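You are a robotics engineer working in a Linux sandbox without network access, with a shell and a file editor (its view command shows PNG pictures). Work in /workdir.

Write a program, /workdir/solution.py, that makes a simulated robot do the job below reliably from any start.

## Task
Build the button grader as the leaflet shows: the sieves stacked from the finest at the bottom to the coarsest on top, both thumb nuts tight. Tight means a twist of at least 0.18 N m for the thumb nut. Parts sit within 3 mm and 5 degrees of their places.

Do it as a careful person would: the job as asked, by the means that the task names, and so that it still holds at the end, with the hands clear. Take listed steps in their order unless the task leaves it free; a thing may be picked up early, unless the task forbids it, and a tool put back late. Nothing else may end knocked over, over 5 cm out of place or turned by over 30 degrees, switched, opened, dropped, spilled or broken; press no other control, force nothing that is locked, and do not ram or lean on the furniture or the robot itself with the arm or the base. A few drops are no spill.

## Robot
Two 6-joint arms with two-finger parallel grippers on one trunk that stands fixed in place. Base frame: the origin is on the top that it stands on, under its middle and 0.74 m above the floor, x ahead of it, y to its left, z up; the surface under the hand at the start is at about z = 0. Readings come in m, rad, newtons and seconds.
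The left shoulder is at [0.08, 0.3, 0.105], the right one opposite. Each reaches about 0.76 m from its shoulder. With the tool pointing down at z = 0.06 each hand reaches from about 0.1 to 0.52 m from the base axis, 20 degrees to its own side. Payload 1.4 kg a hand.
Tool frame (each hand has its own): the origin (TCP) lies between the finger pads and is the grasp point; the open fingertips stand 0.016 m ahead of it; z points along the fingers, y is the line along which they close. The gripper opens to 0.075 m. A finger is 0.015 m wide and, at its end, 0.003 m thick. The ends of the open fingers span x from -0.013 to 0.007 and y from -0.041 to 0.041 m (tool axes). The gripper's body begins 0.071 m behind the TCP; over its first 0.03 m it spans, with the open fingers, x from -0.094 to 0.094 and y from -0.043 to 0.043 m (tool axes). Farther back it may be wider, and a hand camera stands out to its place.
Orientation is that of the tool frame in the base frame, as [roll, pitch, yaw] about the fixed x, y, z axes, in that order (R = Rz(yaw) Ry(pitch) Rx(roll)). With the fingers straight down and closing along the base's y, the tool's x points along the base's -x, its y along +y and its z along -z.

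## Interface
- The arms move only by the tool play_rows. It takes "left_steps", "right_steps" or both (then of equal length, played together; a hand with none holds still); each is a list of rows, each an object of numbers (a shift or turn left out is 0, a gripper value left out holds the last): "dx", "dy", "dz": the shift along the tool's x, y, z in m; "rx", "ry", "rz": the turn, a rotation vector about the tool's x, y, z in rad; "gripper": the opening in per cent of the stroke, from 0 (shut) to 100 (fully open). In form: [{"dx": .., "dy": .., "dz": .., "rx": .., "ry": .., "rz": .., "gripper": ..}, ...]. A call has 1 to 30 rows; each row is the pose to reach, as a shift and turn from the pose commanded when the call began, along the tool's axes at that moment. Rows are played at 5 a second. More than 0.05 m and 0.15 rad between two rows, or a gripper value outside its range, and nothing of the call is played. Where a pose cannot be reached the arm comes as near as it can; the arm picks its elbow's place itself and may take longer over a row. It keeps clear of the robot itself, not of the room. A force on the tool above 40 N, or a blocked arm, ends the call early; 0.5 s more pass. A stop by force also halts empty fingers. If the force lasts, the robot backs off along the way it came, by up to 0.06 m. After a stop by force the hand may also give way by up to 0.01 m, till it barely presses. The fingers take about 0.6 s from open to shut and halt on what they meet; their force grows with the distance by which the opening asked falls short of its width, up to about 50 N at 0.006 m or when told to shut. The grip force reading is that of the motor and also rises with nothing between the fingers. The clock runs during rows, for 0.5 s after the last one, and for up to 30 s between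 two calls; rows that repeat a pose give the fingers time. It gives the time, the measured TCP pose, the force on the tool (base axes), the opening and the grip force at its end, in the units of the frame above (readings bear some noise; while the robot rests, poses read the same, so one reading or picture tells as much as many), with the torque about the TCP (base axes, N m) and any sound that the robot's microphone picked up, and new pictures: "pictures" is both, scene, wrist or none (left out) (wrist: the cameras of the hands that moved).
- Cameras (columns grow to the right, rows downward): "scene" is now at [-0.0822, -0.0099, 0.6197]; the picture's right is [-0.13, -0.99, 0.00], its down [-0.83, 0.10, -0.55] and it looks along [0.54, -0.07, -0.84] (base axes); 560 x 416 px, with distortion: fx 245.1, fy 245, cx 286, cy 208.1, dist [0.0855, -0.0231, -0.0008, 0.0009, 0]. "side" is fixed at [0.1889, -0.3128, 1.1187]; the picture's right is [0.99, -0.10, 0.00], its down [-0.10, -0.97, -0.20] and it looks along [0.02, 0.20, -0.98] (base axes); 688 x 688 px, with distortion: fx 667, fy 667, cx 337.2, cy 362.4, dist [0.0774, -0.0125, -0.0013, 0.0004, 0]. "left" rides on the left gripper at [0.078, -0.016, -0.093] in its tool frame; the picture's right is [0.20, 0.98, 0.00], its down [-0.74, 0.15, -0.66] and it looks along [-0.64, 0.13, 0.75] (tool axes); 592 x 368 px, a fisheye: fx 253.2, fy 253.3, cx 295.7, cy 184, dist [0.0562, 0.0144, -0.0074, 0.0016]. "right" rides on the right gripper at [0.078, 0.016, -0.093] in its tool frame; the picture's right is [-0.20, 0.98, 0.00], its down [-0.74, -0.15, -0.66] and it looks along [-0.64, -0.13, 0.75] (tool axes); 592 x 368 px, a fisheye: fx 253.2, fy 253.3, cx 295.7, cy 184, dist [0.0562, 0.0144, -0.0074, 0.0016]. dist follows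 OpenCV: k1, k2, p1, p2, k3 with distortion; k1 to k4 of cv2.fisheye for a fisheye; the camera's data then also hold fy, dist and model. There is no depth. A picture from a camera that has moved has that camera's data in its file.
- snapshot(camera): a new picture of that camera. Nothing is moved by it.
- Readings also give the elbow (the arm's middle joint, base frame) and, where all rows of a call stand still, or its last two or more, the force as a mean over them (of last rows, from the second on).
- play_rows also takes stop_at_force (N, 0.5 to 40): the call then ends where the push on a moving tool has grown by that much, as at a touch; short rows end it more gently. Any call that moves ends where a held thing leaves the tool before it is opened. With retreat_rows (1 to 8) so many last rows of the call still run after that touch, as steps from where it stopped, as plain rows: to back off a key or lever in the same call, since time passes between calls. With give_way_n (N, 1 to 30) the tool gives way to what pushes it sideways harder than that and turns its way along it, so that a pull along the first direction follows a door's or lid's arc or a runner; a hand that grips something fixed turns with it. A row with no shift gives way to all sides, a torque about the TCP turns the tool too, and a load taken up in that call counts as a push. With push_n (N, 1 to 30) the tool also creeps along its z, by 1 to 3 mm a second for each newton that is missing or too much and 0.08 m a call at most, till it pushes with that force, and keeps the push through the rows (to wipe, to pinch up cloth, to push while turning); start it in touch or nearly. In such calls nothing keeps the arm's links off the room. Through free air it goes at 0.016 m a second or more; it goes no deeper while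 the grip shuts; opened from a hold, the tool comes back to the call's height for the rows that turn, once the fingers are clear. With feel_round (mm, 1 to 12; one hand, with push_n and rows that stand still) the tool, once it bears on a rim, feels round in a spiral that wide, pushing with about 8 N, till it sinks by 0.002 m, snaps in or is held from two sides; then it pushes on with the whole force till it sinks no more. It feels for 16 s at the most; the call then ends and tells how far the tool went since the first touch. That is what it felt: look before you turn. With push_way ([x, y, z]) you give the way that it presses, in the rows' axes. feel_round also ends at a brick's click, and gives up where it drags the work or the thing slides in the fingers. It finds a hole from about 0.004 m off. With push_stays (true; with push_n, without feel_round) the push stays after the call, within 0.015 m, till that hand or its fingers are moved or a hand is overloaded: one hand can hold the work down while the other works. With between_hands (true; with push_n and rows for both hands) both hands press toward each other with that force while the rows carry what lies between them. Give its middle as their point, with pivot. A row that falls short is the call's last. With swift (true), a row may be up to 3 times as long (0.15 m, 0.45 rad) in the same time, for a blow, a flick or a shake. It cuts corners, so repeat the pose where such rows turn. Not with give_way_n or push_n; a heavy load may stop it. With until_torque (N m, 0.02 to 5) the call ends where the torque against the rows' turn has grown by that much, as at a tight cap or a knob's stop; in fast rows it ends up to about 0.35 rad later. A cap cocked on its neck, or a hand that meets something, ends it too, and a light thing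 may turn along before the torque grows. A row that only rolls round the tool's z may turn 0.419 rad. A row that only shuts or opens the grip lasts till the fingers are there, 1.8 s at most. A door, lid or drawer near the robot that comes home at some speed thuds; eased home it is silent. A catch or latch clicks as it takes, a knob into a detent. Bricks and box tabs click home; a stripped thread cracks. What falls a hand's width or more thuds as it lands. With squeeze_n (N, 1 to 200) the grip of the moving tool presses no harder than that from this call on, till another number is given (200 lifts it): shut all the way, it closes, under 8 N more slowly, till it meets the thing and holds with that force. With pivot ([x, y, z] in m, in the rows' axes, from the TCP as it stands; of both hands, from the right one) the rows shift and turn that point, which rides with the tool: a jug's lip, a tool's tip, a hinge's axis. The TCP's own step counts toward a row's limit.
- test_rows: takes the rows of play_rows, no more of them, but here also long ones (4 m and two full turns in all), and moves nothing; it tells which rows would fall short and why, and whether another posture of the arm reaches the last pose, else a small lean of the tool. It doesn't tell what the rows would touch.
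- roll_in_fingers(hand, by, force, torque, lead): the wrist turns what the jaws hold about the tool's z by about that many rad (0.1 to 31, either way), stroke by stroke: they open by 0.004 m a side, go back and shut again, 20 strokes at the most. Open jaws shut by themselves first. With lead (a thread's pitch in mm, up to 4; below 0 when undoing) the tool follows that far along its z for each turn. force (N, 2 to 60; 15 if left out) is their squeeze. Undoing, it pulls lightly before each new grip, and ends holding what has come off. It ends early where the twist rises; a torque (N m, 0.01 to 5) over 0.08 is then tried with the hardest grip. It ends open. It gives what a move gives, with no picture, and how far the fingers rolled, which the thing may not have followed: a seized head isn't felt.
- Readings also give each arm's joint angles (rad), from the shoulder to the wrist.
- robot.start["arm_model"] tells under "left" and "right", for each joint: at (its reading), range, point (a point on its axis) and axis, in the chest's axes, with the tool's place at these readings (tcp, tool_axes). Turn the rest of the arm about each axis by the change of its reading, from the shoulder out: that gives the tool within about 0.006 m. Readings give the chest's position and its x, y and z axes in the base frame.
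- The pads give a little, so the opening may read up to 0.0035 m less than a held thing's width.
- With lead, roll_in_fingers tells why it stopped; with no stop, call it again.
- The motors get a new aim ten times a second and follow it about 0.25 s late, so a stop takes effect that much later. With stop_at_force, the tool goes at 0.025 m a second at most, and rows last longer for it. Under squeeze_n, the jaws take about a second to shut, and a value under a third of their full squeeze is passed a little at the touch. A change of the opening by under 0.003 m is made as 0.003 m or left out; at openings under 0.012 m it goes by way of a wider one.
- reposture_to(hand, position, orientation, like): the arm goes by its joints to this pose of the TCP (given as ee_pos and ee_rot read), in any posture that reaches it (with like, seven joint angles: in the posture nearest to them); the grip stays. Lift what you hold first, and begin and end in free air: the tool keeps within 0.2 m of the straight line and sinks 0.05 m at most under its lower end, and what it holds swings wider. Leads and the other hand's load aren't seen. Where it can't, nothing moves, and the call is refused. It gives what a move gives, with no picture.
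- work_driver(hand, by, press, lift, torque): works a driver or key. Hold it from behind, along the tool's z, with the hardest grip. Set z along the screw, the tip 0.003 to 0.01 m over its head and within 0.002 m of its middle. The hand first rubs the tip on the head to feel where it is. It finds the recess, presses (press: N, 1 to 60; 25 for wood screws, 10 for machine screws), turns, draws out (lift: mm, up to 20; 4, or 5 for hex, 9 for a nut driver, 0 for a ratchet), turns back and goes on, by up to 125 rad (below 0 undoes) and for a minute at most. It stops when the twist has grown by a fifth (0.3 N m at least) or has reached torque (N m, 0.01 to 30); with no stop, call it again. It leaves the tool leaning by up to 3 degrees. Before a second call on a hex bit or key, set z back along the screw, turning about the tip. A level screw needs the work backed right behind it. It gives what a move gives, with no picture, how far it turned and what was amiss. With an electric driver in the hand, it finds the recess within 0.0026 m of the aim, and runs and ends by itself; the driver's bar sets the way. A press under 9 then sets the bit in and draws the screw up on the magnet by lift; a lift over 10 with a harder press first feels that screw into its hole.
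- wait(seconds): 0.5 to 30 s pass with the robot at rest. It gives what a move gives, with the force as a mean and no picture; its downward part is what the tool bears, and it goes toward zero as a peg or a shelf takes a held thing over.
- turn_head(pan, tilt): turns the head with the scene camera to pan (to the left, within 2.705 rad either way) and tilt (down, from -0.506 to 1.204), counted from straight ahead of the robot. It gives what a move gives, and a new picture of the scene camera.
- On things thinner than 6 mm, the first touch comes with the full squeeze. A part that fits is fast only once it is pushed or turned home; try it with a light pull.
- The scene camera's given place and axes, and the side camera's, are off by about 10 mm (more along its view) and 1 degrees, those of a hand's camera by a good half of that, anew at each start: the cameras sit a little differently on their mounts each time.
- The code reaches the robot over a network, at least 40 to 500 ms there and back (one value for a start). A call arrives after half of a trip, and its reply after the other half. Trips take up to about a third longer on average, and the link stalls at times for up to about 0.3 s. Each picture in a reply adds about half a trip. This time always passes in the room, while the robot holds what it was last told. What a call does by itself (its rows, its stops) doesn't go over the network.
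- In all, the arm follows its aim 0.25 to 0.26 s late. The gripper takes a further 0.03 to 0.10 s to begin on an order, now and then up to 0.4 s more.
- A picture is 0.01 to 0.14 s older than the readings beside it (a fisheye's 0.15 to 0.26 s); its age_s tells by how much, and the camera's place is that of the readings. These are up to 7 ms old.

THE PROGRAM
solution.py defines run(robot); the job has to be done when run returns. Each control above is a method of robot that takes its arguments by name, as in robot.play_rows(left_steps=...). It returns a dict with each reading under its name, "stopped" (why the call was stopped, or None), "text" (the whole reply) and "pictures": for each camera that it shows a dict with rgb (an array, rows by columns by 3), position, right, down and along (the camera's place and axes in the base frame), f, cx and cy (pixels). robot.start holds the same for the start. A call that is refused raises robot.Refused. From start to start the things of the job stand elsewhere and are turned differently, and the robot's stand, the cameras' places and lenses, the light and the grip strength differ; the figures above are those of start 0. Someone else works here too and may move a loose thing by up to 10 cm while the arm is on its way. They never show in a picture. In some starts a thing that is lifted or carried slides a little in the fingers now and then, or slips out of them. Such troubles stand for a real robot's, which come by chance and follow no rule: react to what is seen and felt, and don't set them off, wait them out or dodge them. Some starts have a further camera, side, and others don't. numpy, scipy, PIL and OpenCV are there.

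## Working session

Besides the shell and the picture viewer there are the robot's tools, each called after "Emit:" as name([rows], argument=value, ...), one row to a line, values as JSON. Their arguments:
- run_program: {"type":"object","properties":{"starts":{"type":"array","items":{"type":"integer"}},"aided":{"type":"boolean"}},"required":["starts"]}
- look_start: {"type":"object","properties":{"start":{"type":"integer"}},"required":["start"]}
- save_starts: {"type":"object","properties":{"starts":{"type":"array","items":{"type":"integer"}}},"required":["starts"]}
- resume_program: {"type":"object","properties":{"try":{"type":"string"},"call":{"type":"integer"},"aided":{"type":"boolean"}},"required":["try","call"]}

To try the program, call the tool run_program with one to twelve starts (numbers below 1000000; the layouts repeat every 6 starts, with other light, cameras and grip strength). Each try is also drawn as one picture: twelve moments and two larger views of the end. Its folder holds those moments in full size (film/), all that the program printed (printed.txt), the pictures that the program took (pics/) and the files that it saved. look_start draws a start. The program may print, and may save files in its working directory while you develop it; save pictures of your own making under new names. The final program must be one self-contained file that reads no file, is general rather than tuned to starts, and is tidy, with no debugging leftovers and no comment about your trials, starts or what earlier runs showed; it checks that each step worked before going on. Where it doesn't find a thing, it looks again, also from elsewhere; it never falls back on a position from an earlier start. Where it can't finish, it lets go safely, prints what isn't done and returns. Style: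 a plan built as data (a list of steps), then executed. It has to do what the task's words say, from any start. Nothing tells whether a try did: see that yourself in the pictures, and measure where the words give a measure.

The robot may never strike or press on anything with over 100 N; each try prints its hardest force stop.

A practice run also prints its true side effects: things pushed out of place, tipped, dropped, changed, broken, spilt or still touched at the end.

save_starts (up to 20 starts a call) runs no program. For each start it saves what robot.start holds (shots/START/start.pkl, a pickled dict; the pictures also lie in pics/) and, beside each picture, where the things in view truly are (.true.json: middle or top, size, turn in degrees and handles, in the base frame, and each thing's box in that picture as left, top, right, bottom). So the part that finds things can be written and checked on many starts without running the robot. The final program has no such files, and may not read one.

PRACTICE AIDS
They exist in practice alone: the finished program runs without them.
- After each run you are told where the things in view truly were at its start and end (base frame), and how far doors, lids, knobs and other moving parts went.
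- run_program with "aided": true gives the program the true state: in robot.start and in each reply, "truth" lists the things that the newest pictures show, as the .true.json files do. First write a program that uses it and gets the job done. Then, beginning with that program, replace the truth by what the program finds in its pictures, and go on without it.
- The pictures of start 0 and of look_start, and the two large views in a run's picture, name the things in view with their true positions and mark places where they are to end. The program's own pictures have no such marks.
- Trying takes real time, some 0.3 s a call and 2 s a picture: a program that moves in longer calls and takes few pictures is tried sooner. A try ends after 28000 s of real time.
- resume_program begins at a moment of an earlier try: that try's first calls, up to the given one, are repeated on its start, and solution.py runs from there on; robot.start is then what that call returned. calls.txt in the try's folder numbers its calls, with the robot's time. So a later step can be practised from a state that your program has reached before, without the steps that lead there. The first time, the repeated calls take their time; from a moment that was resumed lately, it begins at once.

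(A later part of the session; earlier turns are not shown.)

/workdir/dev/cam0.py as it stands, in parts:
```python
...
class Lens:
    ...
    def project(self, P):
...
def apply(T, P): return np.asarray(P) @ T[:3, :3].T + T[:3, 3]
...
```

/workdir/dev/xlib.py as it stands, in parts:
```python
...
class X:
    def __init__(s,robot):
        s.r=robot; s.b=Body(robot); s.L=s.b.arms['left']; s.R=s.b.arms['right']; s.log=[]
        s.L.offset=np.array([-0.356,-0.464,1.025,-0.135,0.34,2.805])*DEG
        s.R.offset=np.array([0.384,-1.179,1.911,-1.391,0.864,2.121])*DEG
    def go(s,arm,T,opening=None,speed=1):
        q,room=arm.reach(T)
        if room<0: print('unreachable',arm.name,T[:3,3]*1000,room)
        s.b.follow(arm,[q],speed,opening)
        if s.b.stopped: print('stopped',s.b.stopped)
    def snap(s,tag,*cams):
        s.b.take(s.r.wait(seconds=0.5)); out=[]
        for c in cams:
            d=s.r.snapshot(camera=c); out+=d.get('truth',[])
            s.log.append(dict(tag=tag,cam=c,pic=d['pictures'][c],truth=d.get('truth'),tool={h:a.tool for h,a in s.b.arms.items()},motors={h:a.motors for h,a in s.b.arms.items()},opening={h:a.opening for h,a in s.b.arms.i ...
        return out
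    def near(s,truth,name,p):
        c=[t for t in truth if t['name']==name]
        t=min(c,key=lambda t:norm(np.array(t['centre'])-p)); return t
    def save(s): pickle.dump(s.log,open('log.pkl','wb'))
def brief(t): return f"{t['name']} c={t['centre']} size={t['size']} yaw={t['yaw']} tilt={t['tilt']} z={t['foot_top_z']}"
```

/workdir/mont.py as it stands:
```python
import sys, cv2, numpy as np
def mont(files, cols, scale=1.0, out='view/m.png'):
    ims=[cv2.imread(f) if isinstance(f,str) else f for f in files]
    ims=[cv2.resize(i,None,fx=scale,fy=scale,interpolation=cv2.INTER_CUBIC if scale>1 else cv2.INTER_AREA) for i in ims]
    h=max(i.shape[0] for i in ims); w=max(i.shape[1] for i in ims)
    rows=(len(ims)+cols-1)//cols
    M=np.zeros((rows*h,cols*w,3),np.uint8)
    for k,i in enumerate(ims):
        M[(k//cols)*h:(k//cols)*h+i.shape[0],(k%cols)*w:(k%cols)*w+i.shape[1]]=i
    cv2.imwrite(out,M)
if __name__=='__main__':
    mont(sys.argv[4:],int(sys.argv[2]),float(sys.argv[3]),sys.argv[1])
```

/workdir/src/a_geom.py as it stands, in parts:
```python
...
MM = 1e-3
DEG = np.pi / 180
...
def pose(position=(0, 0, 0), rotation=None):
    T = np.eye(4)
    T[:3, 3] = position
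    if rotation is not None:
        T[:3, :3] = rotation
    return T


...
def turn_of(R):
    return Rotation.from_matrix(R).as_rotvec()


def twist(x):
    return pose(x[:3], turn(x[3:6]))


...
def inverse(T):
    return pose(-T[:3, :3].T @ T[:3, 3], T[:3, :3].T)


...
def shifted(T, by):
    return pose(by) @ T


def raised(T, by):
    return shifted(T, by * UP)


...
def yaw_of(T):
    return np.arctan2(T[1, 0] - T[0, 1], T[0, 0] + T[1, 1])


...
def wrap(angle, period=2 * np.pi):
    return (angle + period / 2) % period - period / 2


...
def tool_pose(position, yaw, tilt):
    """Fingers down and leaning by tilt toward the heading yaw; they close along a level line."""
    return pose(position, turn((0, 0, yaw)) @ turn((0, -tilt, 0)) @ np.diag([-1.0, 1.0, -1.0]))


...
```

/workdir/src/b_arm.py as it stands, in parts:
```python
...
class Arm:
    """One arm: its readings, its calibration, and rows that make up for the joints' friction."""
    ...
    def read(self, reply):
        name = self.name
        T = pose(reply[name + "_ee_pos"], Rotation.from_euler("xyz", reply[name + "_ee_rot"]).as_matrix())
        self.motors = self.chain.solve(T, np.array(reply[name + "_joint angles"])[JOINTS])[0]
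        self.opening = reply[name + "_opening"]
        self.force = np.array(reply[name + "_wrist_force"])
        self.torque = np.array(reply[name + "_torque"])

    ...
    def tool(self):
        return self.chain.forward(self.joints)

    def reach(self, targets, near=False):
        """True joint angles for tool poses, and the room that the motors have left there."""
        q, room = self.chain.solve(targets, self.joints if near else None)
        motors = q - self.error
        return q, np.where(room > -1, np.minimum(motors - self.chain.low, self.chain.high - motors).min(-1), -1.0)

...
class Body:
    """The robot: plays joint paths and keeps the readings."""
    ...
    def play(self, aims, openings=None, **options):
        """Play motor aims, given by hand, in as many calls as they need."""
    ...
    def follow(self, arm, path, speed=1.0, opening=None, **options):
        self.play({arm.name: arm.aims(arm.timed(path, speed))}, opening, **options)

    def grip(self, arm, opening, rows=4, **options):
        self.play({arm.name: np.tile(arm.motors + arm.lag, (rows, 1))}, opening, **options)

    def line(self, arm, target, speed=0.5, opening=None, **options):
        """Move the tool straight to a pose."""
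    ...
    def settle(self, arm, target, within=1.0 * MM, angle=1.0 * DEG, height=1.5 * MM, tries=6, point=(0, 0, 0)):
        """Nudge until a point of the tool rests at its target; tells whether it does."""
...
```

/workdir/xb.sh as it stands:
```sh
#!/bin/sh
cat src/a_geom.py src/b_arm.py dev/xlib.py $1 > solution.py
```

Emit:
run_program(starts=[0], aided=true)

```text
start 0: the program ran to its end; ended at 315 s after 182 calls; force stops 0; side effects: none; picture: runs/009_start0/film.png
truly, at the start (base frame, m): grader base middle [0.27, -0.057, 0.118], turned -90.0 degrees; catch pan middle [0.182, -0.241, 0.013], turned -84.0 degrees; sieve middle [0.368, 0.26, 0.015], turned -117.0 degrees; sieve middle [0.212, -0.414, 0.015], turned -89.0 degrees; sieve middle [0.233, 0.13, 0.015], turned -99.0 degrees; sieve middle [0.381, -0.248, 0.015], turned -93.0 degrees; sieve middle [0.214, 0.289, 0.015], turned -74.0 degrees; sieve middle [0.368, 0.13, 0.015], turned -72.0 degrees; grader lid middle [0.383, -0.391, 0.014], turned -82.0 degrees; clamp bar middle [0.41, -0.058, 0.007], turned -95.0 degrees; rubber washer middle [0.391, 0.391, 0.005], turned -82.0 degrees; rubber washer middle [0.48, -0.417, 0.005], turned -75.0 degrees; thumb nut middle [0.273, 0.393, 0.009], turned -114.0 degrees; thumb nut middle [0.231, -0.505, 0.009], turned -110.0 degrees; leaflet middle [0.569, 0.242, 0.133], turned -88.0 degrees
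truly, at the end (base frame, m): grader base middle [0.27, -0.057, 0.118], turned -90.0 degrees; catch pan middle [0.182, -0.241, 0.013], turned -84.0 degrees; sieve middle [0.373, 0.261, 0.015], turned -118.0 degrees; sieve middle [0.212, -0.414, 0.015], turned -89.0 degrees; sieve middle [0.233, 0.13, 0.015], turned -99.0 degrees; sieve middle [0.381, -0.248, 0.015], turned -93.0 degrees; sieve middle [0.214, 0.289, 0.015], turned -74.0 degrees; sieve middle [0.368, 0.13, 0.015], turned -72.0 degrees; grader lid middle [0.383, -0.391, 0.014], turned -82.0 degrees; clamp bar middle [0.41, -0.058, 0.007], turned -95.0 degrees; rubber washer middle [0.389, 0.389, 0.005], turned -74.0 degrees; rubber washer middle [0.48, -0.417, 0.005], turned -75.0 degrees; thumb nut middle [0.275, 0.392, 0.009], turned -114.0 degrees; thumb nut middle [0.231, -0.505, 0.009], turned -110.0 degrees; leaflet middle [0.569, 0.242, 0.133], turned -88.0 degrees
yellow opening 0.0054
yellow [  9.5 -47.4   8.5] 15
yellow [ 10.7 -44.8   9.3] 31
unreachable left [420. 100. 450.] -1.0
yellow [ 10.2 -46.5   8. ] 26
yellow [  8.5 -47.8   9.5] 60
yellow [ 10.2 -45.7  10.9] 87
yellow [  5.1 -46.2  10.1] 91
nut opening 0.0309
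nut [10.  -0.6  6.5] 17
nut [10.9  0.7  6.9] 32
unreachable left [420. 100. 450.] -1.0
nut [10.4 -0.7  5.7] 27
nut [ 8.4 -1.7  8.2] 62
nut [9.7 1.  8.5] 88
nut [5.  0.2 8.9] 89
washer opening 0.016
washer [14.2 -0.9  7.7] 17
washer [15.2  0.4  7.9] 35
unreachable left [420. 100. 450.] -1.0
washer [14.5 -0.7  6.6] 29
washer [13.2 -1.7  9.6] 68
washer [15.3 -0.  10.5] 90
washer [10.   1.3 10.5] 89
```

```bash
cd /workdir && python3 -c "
import pickle,cv2
from mont import mont
L=pickle.load(open('runs/009_start0/log.pkl','rb'))
g=[l['pic']['rgb'][...,::-1] for l in L if l['tag'].startswith('grip') and l['cam']=='right']
mont(g,3,0.9,'view/a.png')
g=[l['pic']['rgb'][...,::-1] for l in L if l['tag'].startswith('yellow')]
print([ (l['tag'],l['cam']) for l in L if l['tag'].startswith('yellow')])
mont([g[i] for i in (0,1,2,3,4,6,8,10,12)],3,0.9,'view/b.png')
"
```

```text
[('yellow open', 'left'), ('yellow shut', 'left'), ('yellow 0 35 0.33', 'right'), ('yellow 0 35 0.33', 'left'), ('yellow -60 35 0.33', 'right'), ('yellow -60 35 0.33', 'left'), ('yellow 0 35 0.45', 'right'), ('yellow 0 35 0.45', 'left'), ('yellow 0 90 0.38', 'right'), ('yellow 0 90 0.38', 'left'), ('yellow -90 90 0.38', 'right'), ('yellow -90 90 0.38', 'left'), ('yellow 90 90 0.38', 'right'), ('yellow 90 90 0.38', 'left')]
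```

View /workdir/view/a.png

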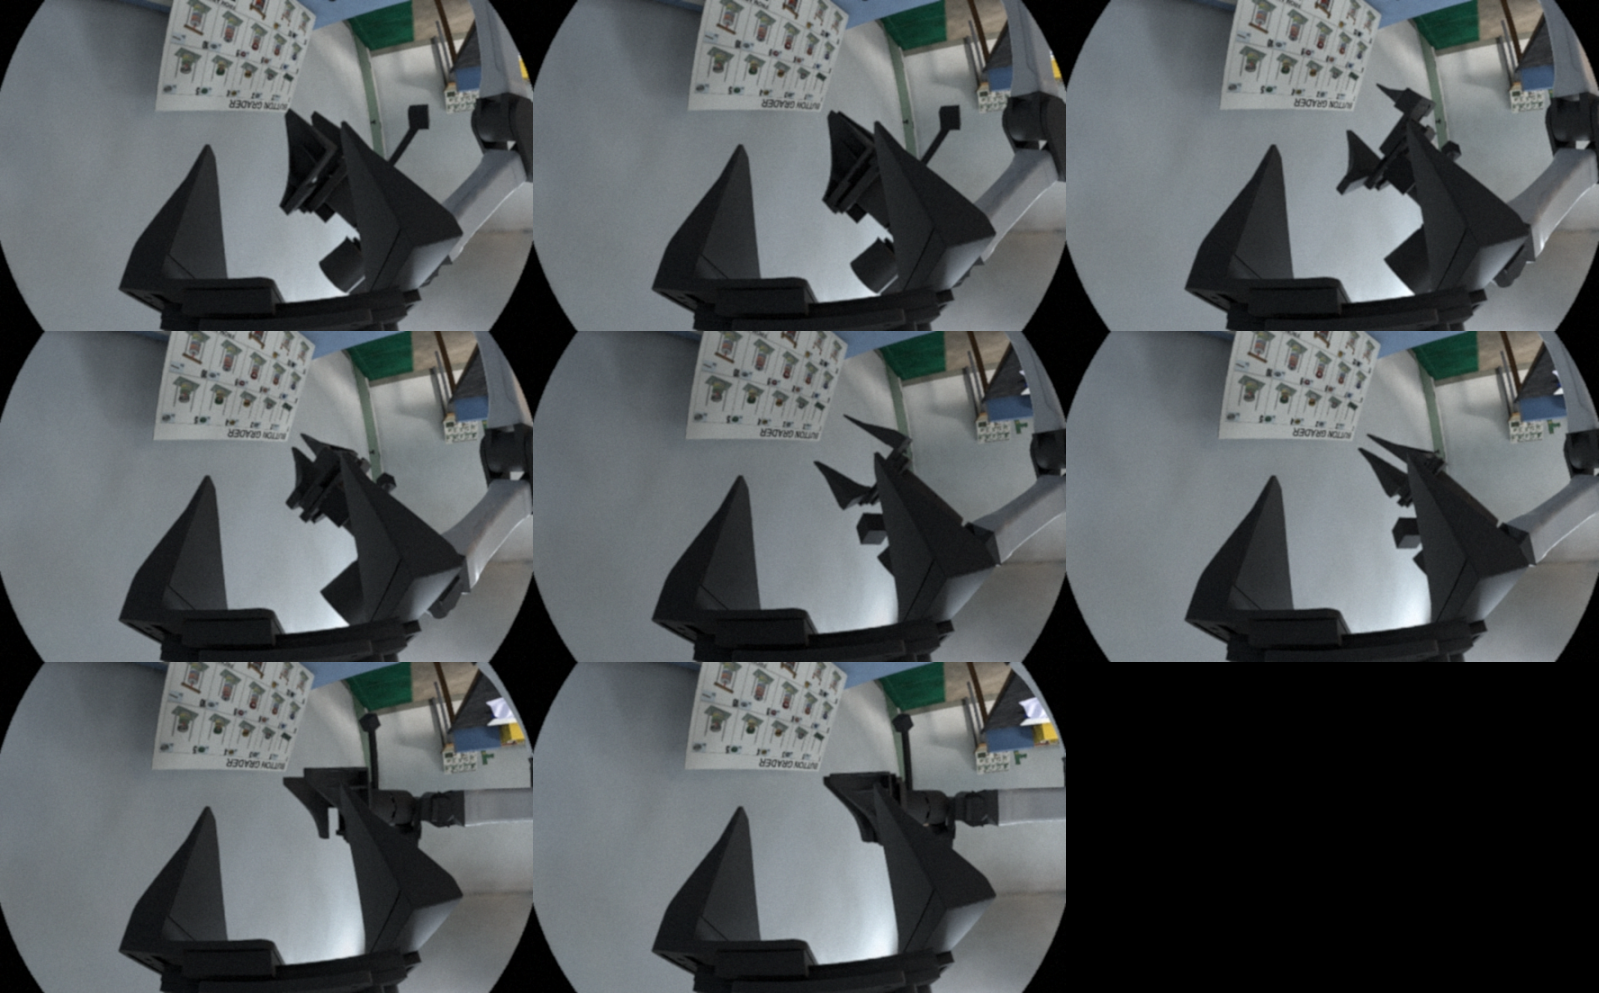

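View /workdir/view/b.png

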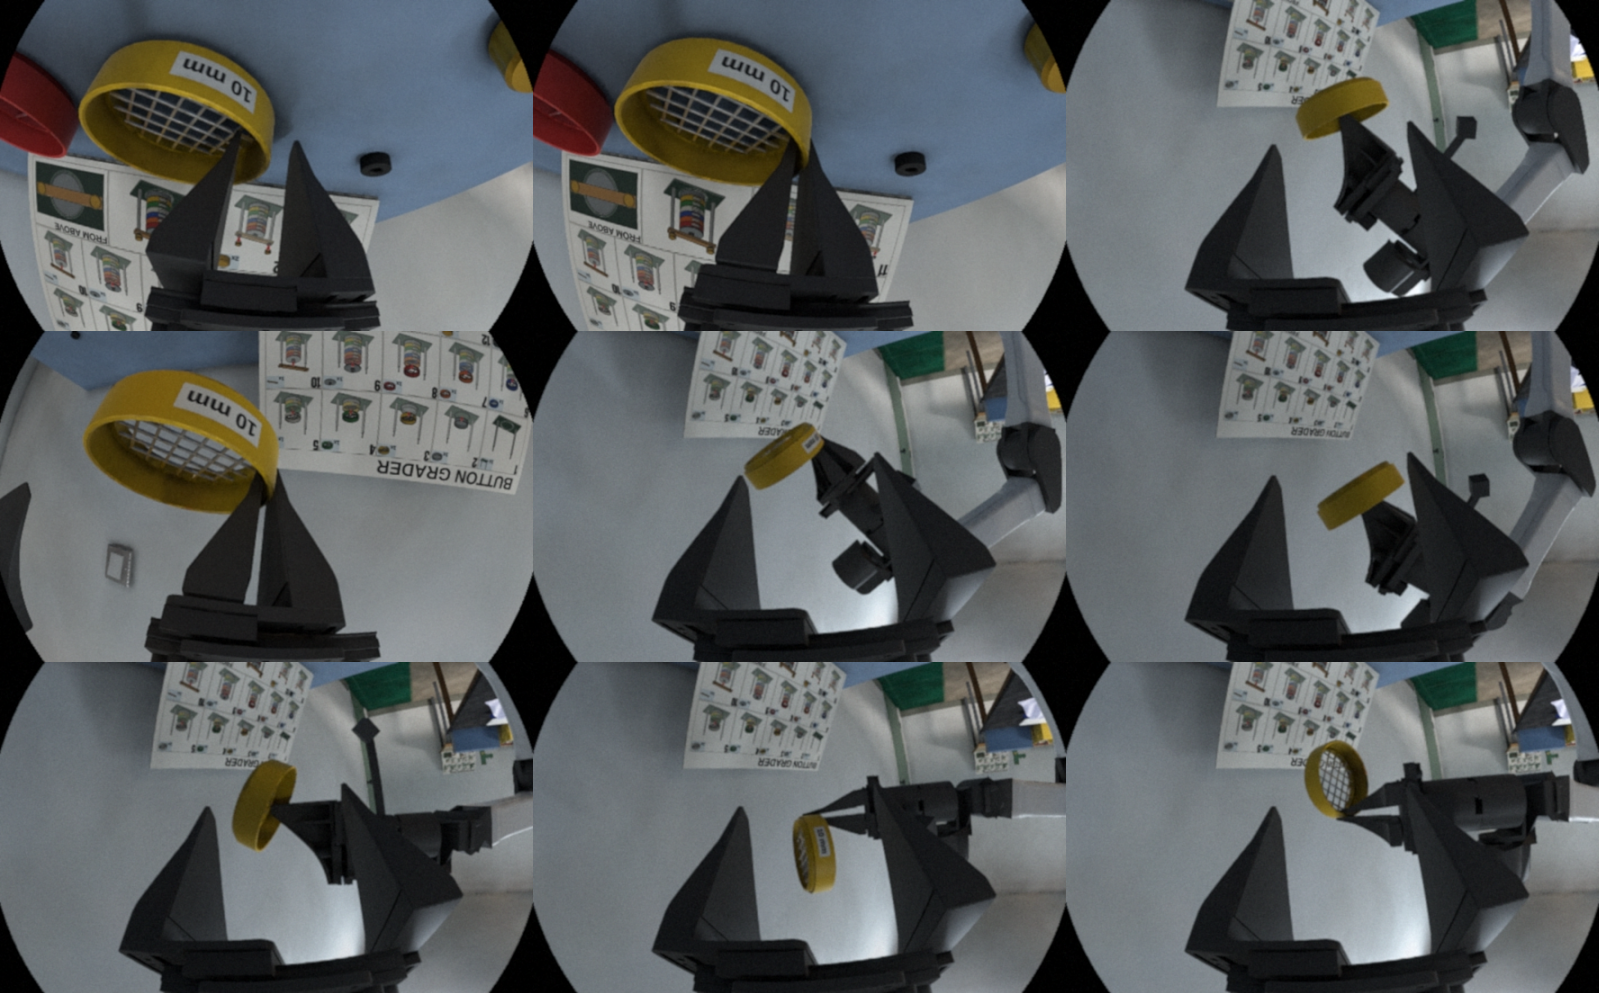

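```bash
cd /workdir && python3 -c "
import pickle,cv2
from mont import mont
L=pickle.load(open('runs/009_start0/log.pkl','rb'))
def G(tag,cam): return [l['pic']['rgb'][...,::-1] for l in L if l['tag']==tag and l['cam']==cam][0]
ims=[]
for n in ('nut','washer'):
    ims+=[G(n+' open','left')[40:240,190:410],G(n+' shut','left')[40:240,190:410],G(n+' 0 35 0.33','left')[40:240,190:410],G(n+' -90 90 0.38','right')[70:270,220:440]]
mont([cv2.rotate(i,cv2.ROTATE_180) for i in ims],4,2,'view/a.png')
"
```

```text
(no output)
```

View /workdir/view/a.png

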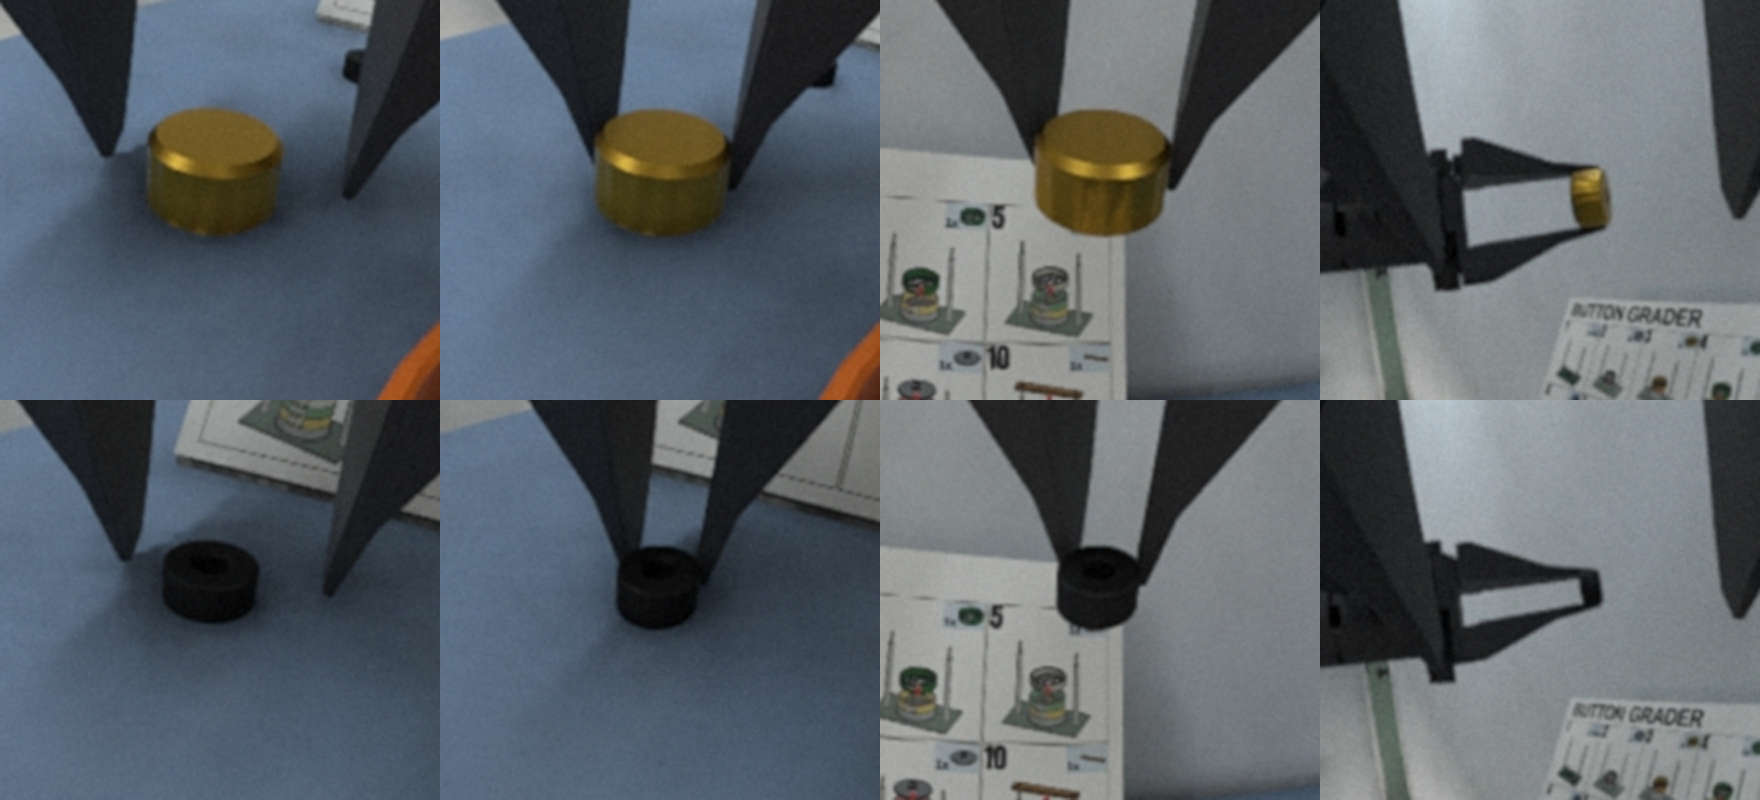

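```bash
cd /workdir && cat > dev/lib.py <<'EOF'
import glob, pickle, json, sys, os
sys.path.insert(0,'/workdir')
for _f in sorted(glob.glob('/workdir/src/*.py')): exec(compile(open(_f).read(),_f,'exec'))
np.set_printoptions(precision=2,suppress=True,linewidth=200)
def start(s): return pickle.load(open(f'/workdir/shots/{s}/start.pkl','rb'))
EOF
cat > dev/t1.py <<'EOF'
from lib import *
a=Arm('left',start(0))
for p in ([0.27,0.033,0.252],[0.27,-0.147,0.252],[0.33,0.0,0.252],[0.33,0.175,0.252],[0.235,0.1,0.252]):
    h=np.arctan2(p[1]-0.3,p[0]-0.06); print(p,'r',np.hypot(p[1]-0.3,p[0]-0.06).round(2))
    for tilt in (25,30,35,40,45,55,65,80):
        ys=np.arange(-130,131,5)
        q,room=a.reach(np.array([tool_pose(p,h+y*DEG,tilt*DEG) for y in ys]))
        ok=ys[room>4*DEG]; print('  ',tilt,(ok.min(),ok.max(),len(ok)) if len(ok) else None,end='')
    print()
EOF
python3 dev/t1.py | sed 's/np.int64//g'
```

```text
[0.27, 0.033, 0.252] r 0.34
   25 ((-25), (25), 11)   30 ((-40), (40), 17)   35 ((-50), (50), 21)   40 ((-55), (55), 23)   45 ((-55), (55), 23)   55 ((-60), (60), 25)   65 ((-60), (60), 25)   80 ((-60), (60), 25)
[0.27, -0.147, 0.252] r 0.49
   25 None   30 None   35 None   40 ((-25), (25), 11)   45 ((-40), (40), 17)   55 ((-55), (55), 23)   65 ((-60), (60), 25)   80 ((-65), (65), 27)
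[0.33, 0.0, 0.252] r 0.4
   25 None   30 ((-30), (30), 13)   35 ((-40), (40), 17)   40 ((-50), (50), 21)   45 ((-55), (55), 23)   55 ((-60), (60), 25)   65 ((-65), (65), 27)   80 ((-65), (65), 27)
[0.33, 0.175, 0.252] r 0.3
   25 ((-30), (30), 13)   30 ((-40), (40), 17)   35 ((-50), (50), 21)   40 ((-50), (50), 21)   45 ((-55), (55), 23)   55 ((-55), (55), 23)   65 ((-60), (60), 25)   80 ((-55), (55), 23)
[0.235, 0.1, 0.252] r 0.27
   25 ((-25), (25), 11)   30 ((-40), (40), 17)   35 ((-45), (45), 19)   40 ((-50), (50), 21)   45 ((-50), (50), 21)   55 ((-55), (55), 23)   65 ((-55), (55), 23)   80 ((-50), (50), 21)
```

```bash
cd /workdir && cat >> dev/xlib.py <<'EOF'
def about(p,a): return pose(p)@twist([0,0,0,0,0,a])@pose(-np.array(p))
def grasp_at(p,yaw,tilt,pad=(0.001,0,0.010)): return tool_pose(p,yaw,tilt)@pose(-np.array(pad))
EOF
cat > dev/e2.py <<'EOF'
def run(robot):
    x=X(robot); b,L,R=x.b,x.L,x.R
    try:
        x.go(L,tool_pose([0.36,0.3,0.25],0,35*DEG))
        x.go(R,tool_pose([0.36,-0.3,0.32],0,45*DEG)); x.go(R,tool_pose([0.40,-0.06,0.33],70*DEG,45*DEG))
        T=grasp_at([0.273,0.393,0.010],0.4,30*DEG)
        x.go(L,raised(T,0.07),0.055); b.line(L,T); b.settle(L,T); x.snap('open','left')
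        b.grip(L,0,6); print('opening',L.opening); b.line(L,raised(T,0.07))
        x.go(L,tool_pose([0.3,0.25,0.3],-20*DEG,40*DEG))
        P=np.array([0.27,0.033,0.237]); h=-52*DEG
        def nut(tag,*cams):
            t=x.near(x.snap(tag,'left',*cams),'thumb nut',L.tool[:3,3]); return t
        T=grasp_at(P+[0,0,0.03],h+30*DEG,30*DEG); x.go(L,T); b.settle(L,T)
        for k in range(3):
            t=nut('hover','right'); print(brief(t)); T=shifted(L.tool,P+[0,0,0.013]-t['centre']); T[:3,:3]=tool_pose(P,h+30*DEG,30*DEG)[:3,:3]; b.settle(L,T,0.5*MM)
        for k in range(7):
            T=raised(T,-0.003); b.line(L,T,0.2); t=nut('down','right'); print('down',(L.tool[:3,3]-T[:3,3])*1000,t['centre'],t['yaw'],t['tilt'],L.force)
            if L.tool[2,3]-T[2,3]>0.004: break
        for s in range(3):
            path=L.reach(np.array([about(P,-a*DEG)@T for a in range(5,61,5)]),near=True)[0]
            b.follow(L,path,0.6); t=nut('turned','right'); print('turned',b.stopped,t['centre'],t['yaw'],t['tilt'],L.force,L.torque*100)
            E=L.tool
            L.lag*=0; b.grip(L,0.05); t=nut('opened','right'); print('opened',t['centre'],t['yaw'],t['tilt'])
            if t['centre'][2]<0.2: break
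            G=grasp_at(np.array(t['centre'])+[0,0,0.001],h+30*DEG,30*DEG)
            b.follow(L,L.reach(np.array([about(P,-a*DEG)@G for a in range(55,-1,-5)]),near=True)[0]); b.settle(L,G)
            b.grip(L,0,5); T=raised(L.tool,-0.002)
    finally: x.save()
EOF
./xb.sh dev/e2.py
```

```text
(no output)
```

Emit:
run_program(starts=[0], aided=true)

```text
start 0: the program ran to its end; ended at 174 s after 108 calls; force stops 0; side effects: grader nut is still touched; picture: runs/010_start0/film.png
truly, at the start (base frame, m): grader base middle [0.27, -0.057, 0.118], turned -90.0 degrees; catch pan middle [0.182, -0.241, 0.013], turned -84.0 degrees; sieve middle [0.368, 0.26, 0.015], turned -117.0 degrees; sieve middle [0.212, -0.414, 0.015], turned -89.0 degrees; sieve middle [0.233, 0.13, 0.015], turned -99.0 degrees; sieve middle [0.381, -0.248, 0.015], turned -93.0 degrees; sieve middle [0.214, 0.289, 0.015], turned -74.0 degrees; sieve middle [0.368, 0.13, 0.015], turned -72.0 degrees; grader lid middle [0.383, -0.391, 0.014], turned -82.0 degrees; clamp bar middle [0.41, -0.058, 0.007], turned -95.0 degrees; rubber washer middle [0.391, 0.391, 0.005], turned -82.0 degrees; rubber washer middle [0.48, -0.417, 0.005], turned -75.0 degrees; thumb nut middle [0.273, 0.393, 0.009], turned -114.0 degrees; thumb nut middle [0.231, -0.505, 0.009], turned -110.0 degrees; leaflet middle [0.569, 0.242, 0.133], turned -88.0 degrees
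truly, at the end (base frame, m): grader base middle [0.269, -0.056, 0.118], turned -89.0 degrees; catch pan middle [0.182, -0.241, 0.013], turned -84.0 degrees; sieve middle [0.368, 0.26, 0.015], turned -117.0 degrees; sieve middle [0.212, -0.414, 0.015], turned -89.0 degrees; sieve middle [0.233, 0.13, 0.015], turned -99.0 degrees; sieve middle [0.381, -0.248, 0.015], turned -93.0 degrees; sieve middle [0.214, 0.289, 0.015], turned -74.0 degrees; sieve middle [0.368, 0.13, 0.015], turned -72.0 degrees; grader lid middle [0.383, -0.391, 0.014], turned -82.0 degrees; clamp bar middle [0.41, -0.058, 0.007], turned -95.0 degrees; rubber washer middle [0.391, 0.391, 0.005], turned -82.0 degrees; rubber washer middle [0.48, -0.417, 0.005], turned -75.0 degrees; thumb nut middle [0.268, 0.03, 0.243], turned 20.0 degrees; thumb nut middle [0.231, -0.505, 0.009], turned -110.0 degrees; leaflet middle [0.569, 0.242, 0.133], turned -88.0 degrees
unreachable right [400. -60. 330.] -1.0
opening 0.0309
thumb nut c=[0.264, 0.036, 0.265] size=[0.032, 0.032, 0.018] yaw=-158.0 tilt=1 z=[0.255, 0.274]
thumb nut c=[0.268, 0.033, 0.249] size=[0.032, 0.032, 0.018] yaw=-158.0 tilt=4 z=[0.239, 0.259]
thumb nut c=[0.269, 0.034, 0.248] size=[0.032, 0.032, 0.018] yaw=-158.0 tilt=4 z=[0.238, 0.259]
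down [-1.8  2.  -1.9] [0.267, 0.034, 0.246] -159.0 1 [ 0.9 -6.5  6.9]
down [-1.8  2.1  0.8] [0.267, 0.034, 0.246] -159.0 1 [ 0.9 -4.1  5.9]
down [-1.   2.3  3.6] [0.268, 0.034, 0.246] -159.0 1 [-1.8 -1.7  9.7]
down [-1.9  2.1  6.2] [0.268, 0.034, 0.246] -159.0 2 [ 0.2 -3.8  9.9]
turned None [0.268, 0.03, 0.243] 142.0 0 [-3.4  1.4 -4.6] [-3. 11. 16.]
opened [0.268, 0.03, 0.243] 142.0 0
turned None [0.268, 0.03, 0.243] 82.0 0 [-5.   3.2 -0.5] [-6.  4. 15.]
opened [0.268, 0.03, 0.243] 82.0 0
turned None [0.268, 0.03, 0.243] 21.0 0 [-4.4  3.   0.5] [ 2. -7. 17.]
opened [0.268, 0.03, 0.243] 21.0 0
```

```bash
cd /workdir
python3 -c "
import pickle,cv2
from mont import mont
L=pickle.load(open('runs/010_start0/log.pkl','rb'))
g=[l for l in L if l['cam']=='left']
print([l['tag'] for l in g])
mont([cv2.rotate(g[i]['pic']['rgb'][20:220,190:410,::-1],cv2.ROTATE_180) for i in (0,1,3,4,7,8,9,13)],4,2,'view/a.png')
"; tail -12 runs/010_start0/calls.txt | cut -c1-250; ls runs/010_start0
```

```text
['open', 'hover', 'hover', 'hover', 'down', 'down', 'down', 'down', 'turned', 'opened', 'turned', 'opened', 'turned', 'opened']
97 154.9 s play_rows
98 156.2 s wait
99 156.6 s snapshot
100 157.1 s snapshot
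101 160.9 s play_rows
102 162.5 s play_rows
103 164.3 s play_rows
104 166.2 s play_rows
105 168.1 s play_rows
106 170.0 s play_rows
107 171.9 s play_rows
108 173.9 s play_rows
calls.txt
film
film.png
log.pkl
pics
printed.txt
solution.py
```

View /workdir/view/a.png

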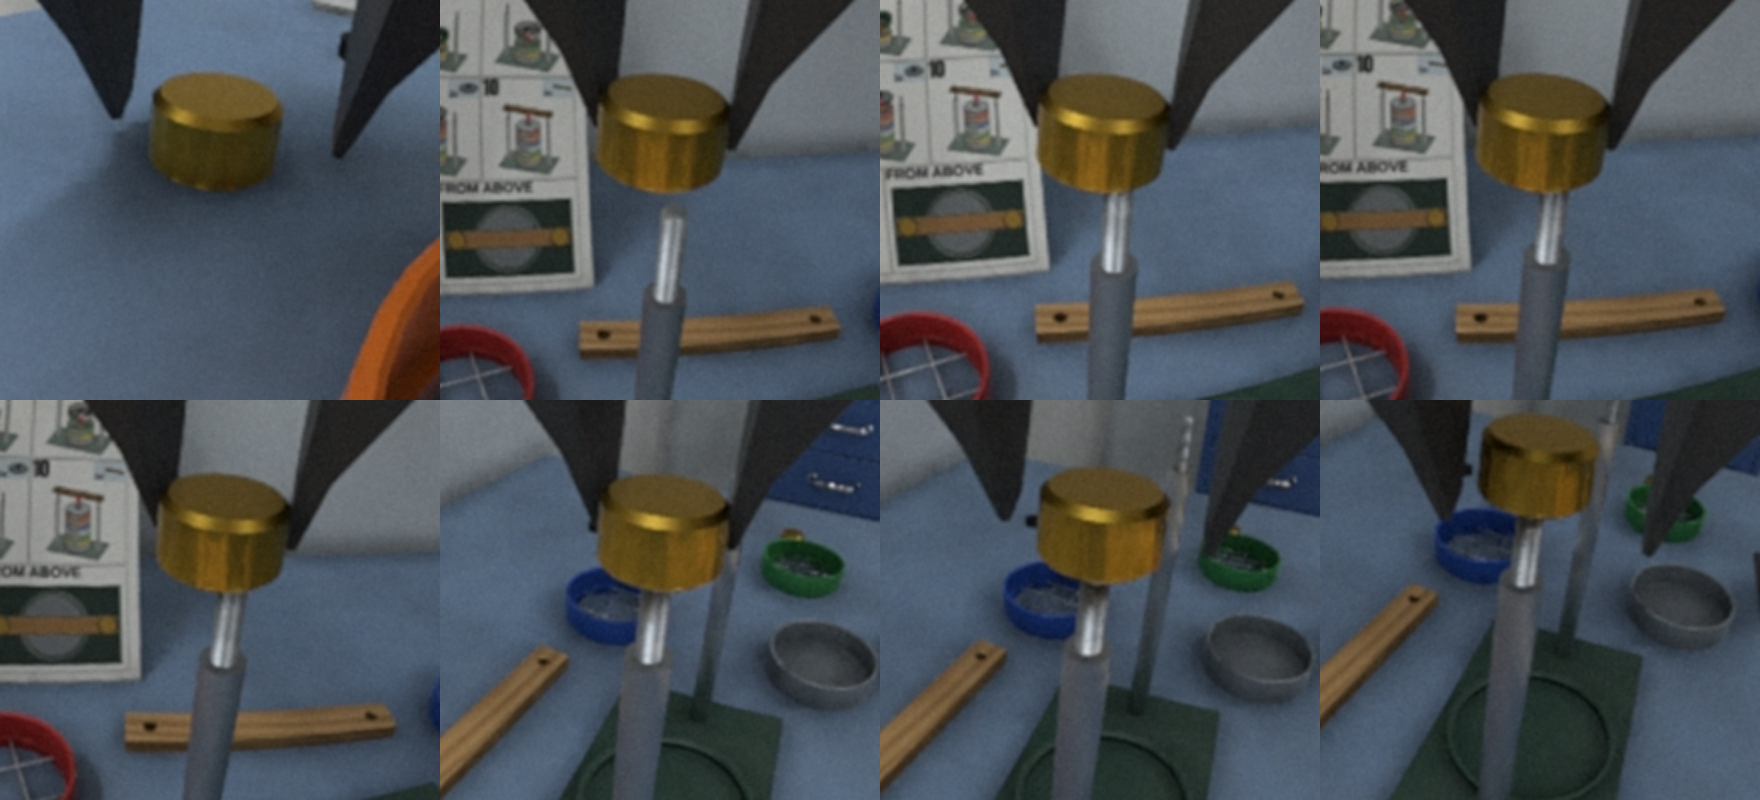

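```bash
cd /workdir && python3 - <<'EOF'
s=open('dev/xlib.py').read()
s=s.replace("s.r=robot; s.b=Body(robot);","s.r=robot\n        if 'arm_model' not in robot.start:\n            st=pickle.load(open('/workdir/shots/0/start.pkl','rb')); robot.start={**{k:v for k,v in st.items() if k!='pictures'},**robot.start}\n        s.b=Body(robot);")
open('dev/xlib.py','w').write(s)
EOF
cat > dev/e3.py <<'EOF'
def run(robot):
    x=X(robot); b,L,R=x.b,x.L,x.R
    try:
        P=np.array([0.268,0.030,0.237]); h=-52*DEG
        def nut(tag,*cams):
            tr=x.snap(tag,'left',*cams); return x.near(tr,'thumb nut',L.tool[:3,3]),x.near(tr,'grader base',P)
        b.grip(L,0.05); t,g=nut('s')
        for s in range(30):
            G=grasp_at(np.array(t['centre'])+[0,0,0.001],h+42*DEG,35*DEG); P=np.array(t['centre'])
            a0=wrap(yaw_of(G)-yaw_of(L.tool)) if 0 else (42*DEG-wrap(np.arctan2(L.tool[1,2],L.tool[0,2])-h))
            b.follow(L,L.reach(np.array([about(P,-a)@G for a in np.linspace(a0,0,8)]),near=True)[0]); b.settle(L,G,1.5*MM,2*DEG,tries=2)
            b.grip(L,0,5); T=raised(L.tool,-0.001)
            path=L.reach(np.array([about(P,-a*DEG)@T for a in range(6,85,6)]),near=True)[0]
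            b.follow(L,path,0.8); tq=L.torque[2]; F=L.force; miss=turn_of(L.tool[:3,:3]@(about(P,-84*DEG)@T)[:3,:3].T)/DEG; st=b.stopped
            b.play({'left':np.array([L.motors]*2)}); b.grip(L,0.05); t,g=nut('opened'); print(s,st,t['centre'],t['yaw'],t['tilt'],'base',g['centre'][:2],g['yaw'],F,round(tq,2),miss)
            if t['centre'][2]<0.2: break
    finally: x.save()
EOF
./xb.sh dev/e3.py
```

```text
(no output)
```

Emit:
resume_program(try="010_start0", call=108, aided=true)

```text
start 0: the program ran to its end; ended at 780 s after 272 calls; force stops 0; side effects: none; picture: runs/011_start0/film.png
truly, at the start (base frame, m): grader base middle [0.27, -0.057, 0.118], turned -90.0 degrees; catch pan middle [0.182, -0.241, 0.013], turned -84.0 degrees; sieve middle [0.368, 0.26, 0.015], turned -117.0 degrees; sieve middle [0.212, -0.414, 0.015], turned -89.0 degrees; sieve middle [0.233, 0.13, 0.015], turned -99.0 degrees; sieve middle [0.381, -0.248, 0.015], turned -93.0 degrees; sieve middle [0.214, 0.289, 0.015], turned -74.0 degrees; sieve middle [0.368, 0.13, 0.015], turned -72.0 degrees; grader lid middle [0.383, -0.391, 0.014], turned -82.0 degrees; clamp bar middle [0.41, -0.058, 0.007], turned -95.0 degrees; rubber washer middle [0.391, 0.391, 0.005], turned -82.0 degrees; rubber washer middle [0.48, -0.417, 0.005], turned -75.0 degrees; thumb nut middle [0.273, 0.393, 0.009], turned -114.0 degrees; thumb nut middle [0.231, -0.505, 0.009], turned -110.0 degrees; leaflet middle [0.569, 0.242, 0.133], turned -88.0 degrees
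truly, at the end (base frame, m): grader base middle [0.265, -0.053, 0.118], turned -93.0 degrees; catch pan middle [0.182, -0.241, 0.013], turned -84.0 degrees; sieve middle [0.368, 0.26, 0.015], turned -117.0 degrees; sieve middle [0.212, -0.414, 0.015], turned -89.0 degrees; sieve middle [0.233, 0.13, 0.015], turned -99.0 degrees; sieve middle [0.381, -0.248, 0.015], turned -93.0 degrees; sieve middle [0.214, 0.289, 0.015], turned -74.0 degrees; sieve middle [0.368, 0.13, 0.015], turned -72.0 degrees; grader lid middle [0.383, -0.391, 0.014], turned -82.0 degrees; clamp bar middle [0.41, -0.058, 0.007], turned -95.0 degrees; rubber washer middle [0.391, 0.391, 0.005], turned -82.0 degrees; rubber washer middle [0.48, -0.417, 0.005], turned -75.0 degrees; thumb nut middle [0.27, 0.033, 0.235], turned 139.0 degrees; thumb nut middle [0.231, -0.505, 0.009], turned -110.0 degrees; leaflet middle [0.569, 0.242, 0.133], turned -88.0 degrees
[-4.3  3.4  0. ] 0.19 [ 0.4 -0.2  0.9]
6 None [0.268, 0.03, 0.241] 156.0 0 base [0.269, -0.056] -89.0 [-5.7  3.2  0.5] 0.15 [ 0.1 -0.2  0.8]
7 None [0.268, 0.03, 0.24] 73.0 0 base [0.269, -0.056] -89.0 [-5.8  3.5 -0.8] 0.16 [ 0.4 -0.2  1. ]
8 None [0.268, 0.03, 0.24] -12.0 0 base [0.269, -0.056] -89.0 [-4.3  3.5 -0.3] 0.17 [ 0.  -0.3  0.9]
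9 None [0.268, 0.03, 0.24] -95.0 0 base [0.269, -0.056] -89.0 [-5.4  3.2 -0.7] 0.2 [ 0.4 -0.3  0.9]
10 None [0.268, 0.03, 0.239] -177.0 0 base [0.269, -0.056] -89.0 [-5.2  3.3  0.1] 0.14 [ 0.3 -0.3  0.9]
11 None [0.268, 0.03, 0.239] 99.0 0 base [0.269, -0.056] -89.0 [-6.4  4.9 -0.6] 0.14 [ 0.5 -0.3  0.5]
12 None [0.268, 0.03, 0.239] 14.0 0 base [0.269, -0.056] -89.0 [-7.   3.9 -0.1] 0.14 [ 0.1 -0.3  1. ]
13 None [0.268, 0.03, 0.238] -69.0 0 base [0.269, -0.056] -89.0 [-5.2  3.6 -0.1] 0.21 [ 0.5 -0.2  0.9]
14 None [0.268, 0.03, 0.238] -152.0 0 base [0.269, -0.056] -89.0 [-5.8  2.6 -0.1] 0.18 [ 0.3 -0.3  0.8]
15 None [0.268, 0.03, 0.238] 124.0 0 base [0.269, -0.056] -89.0 [-5.6  2.5 -0.3] 0.16 [ 0.3 -0.4  0.3]
16 None [0.268, 0.03, 0.238] 40.0 0 base [0.269, -0.056] -89.0 [-5.7  2.7  0.4] 0.2 [ 0.3 -0.4  1.2]
17 None [0.268, 0.03, 0.237] -42.0 0 base [0.269, -0.056] -89.0 [-4.7  2.9  0.2] 0.19 [ 0.2 -0.3  1.1]
18 None [0.268, 0.03, 0.237] -126.0 0 base [0.269, -0.056] -89.0 [-5.3  3.4  0. ] 0.16 [ 0.3 -0.4  0.7]
19 None [0.268, 0.03, 0.237] 151.0 0 base [0.269, -0.056] -89.0 [-5.1  3.7 -0.4] 0.17 [ 0.2 -0.3  0.8]
20 None [0.268, 0.03, 0.236] 68.0 0 base [0.269, -0.056] -89.0 [-6.2  2.7 -1.3] 0.18 [ 0.1 -0.1  1. ]
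21 None [0.268, 0.03, 0.236] -15.0 0 base [0.269, -0.056] -89.0 [-5.   3.2  0.4] 0.14 [ 0.5 -0.3  0.8]
22 None [0.268, 0.03, 0.236] -100.0 0 base [0.269, -0.056] -89.0 [-7.1  4.5  0.2] 0.17 [ 0.4 -0.3  0.9]
23 None [0.268, 0.03, 0.236] 177.0 0 base [0.269, -0.056] -89.0 [-5.5  4.  -0.1] 0.15 [ 0.5 -0.3  0.9]
24 None [0.268, 0.03, 0.235] 143.0 0 base [0.269, -0.056] -89.0 [-6.7  0.7  0.7] 0.74 [-0.2  0.8  2.6]
25 None [0.269, 0.031, 0.235] 143.0 0 base [0.269, -0.055] -90.0 [-6.7  1.4 -0.5] 0.7 [-0.2  0.5  2.7]
26 None [0.269, 0.031, 0.235] 143.0 0 base [0.269, -0.055] -90.0 [-5.7  2.3 -0.1] 0.64 [0.4 0.7 3. ]
27 None [0.269, 0.031, 0.235] 142.0 0 base [0.268, -0.055] -91.0 [-7.1  1.2  0.4] 0.76 [-0.5  0.5  2.3]
28 None [0.269, 0.032, 0.235] 141.0 0 base [0.266, -0.054] -92.0 [-7.   0.8 -0.6] 0.62 [-0.7  0.5  2.4]
29 None [0.27, 0.033, 0.235] 139.0 0 base [0.265, -0.053] -93.0 [-6.9  1.9 -0.2] 0.8 [-0.   0.9  3.4]
```

```bash
cd /workdir
cat > dev/t2.py <<'EOF'
from lib import *
exec(open('dev/cam0.py').read().split('def inv')[0])
from mont import mont
L=pickle.load(open('runs/009_start0/log.pkl','rb')); a=Arm('right',start(0))
def rect(l,ax,at=0):
    C=l['tool']['right']@a.mount; T=l['tool']['left']
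    u,v=np.meshgrid(np.arange(-150,150,0.6),np.arange(-290,50,0.6)); P=np.zeros(u.shape+(3,)); P[...,ax]=u; P[...,2]=v; P[...,1-ax]=at
    uv=Lens(l['pic']).project(apply(inverse(C)@T,P/1000)).astype(np.float32)
    im=cv2.remap(l['pic']['rgb'][...,::-1],uv[...,0],uv[...,1],cv2.INTER_CUBIC); im=(255*(im/255)**0.55).astype(np.uint8).copy()
    for g in range(-140,150,20): x=int((g+150)/0.6); cv2.line(im,(x,0),(x,999),(0,255,255) if g==0 else (0,160,0),1) if g%40==0 else 0; cv2.putText(im,str(g),(x-10,12),0,0.35,(0,0,255)) if g%40==0 else 0
    for g in range(-280,50,40): y=int((g+290)/0.6); cv2.line(im,(0,y),(999,y),(0,160,0),1); cv2.putText(im,str(g),(0,y),0,0.35,(0,0,255))
    print(l['tag'],apply(inverse(T),C[:3,3])*1000)
    return im
G=lambda t:[l for l in L if l['tag']==t and l['cam']=='right'][0]
mont([rect(G('nut 0 35 0.33'),0),rect(G('nut 0 90 0.38'),0),rect(G('grip 0 45 0 75'),0),rect(G('nut -90 90 0.38'),1),rect(G('nut 90 90 0.38'),1,-40),rect(G('grip 0 45 90 75'),1,-40)],3,1,'view/a.png')
EOF
python3 dev/t2.py
```

```text
nut 0 35 0.33 [  32.44 -291.1   -56.19]
nut 0 90 0.38 [  12.44 -290.38  -62.05]
grip 0 45 0 75 [  84.99 -284.59 -113.49]
nut -90 90 0.38 [292.65  20.03 -66.73]
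nut 90 90 0.38 [-290.93  -22.25  -63.33]
grip 0 45 90 75 [-282.83  -80.57 -121.25]
```

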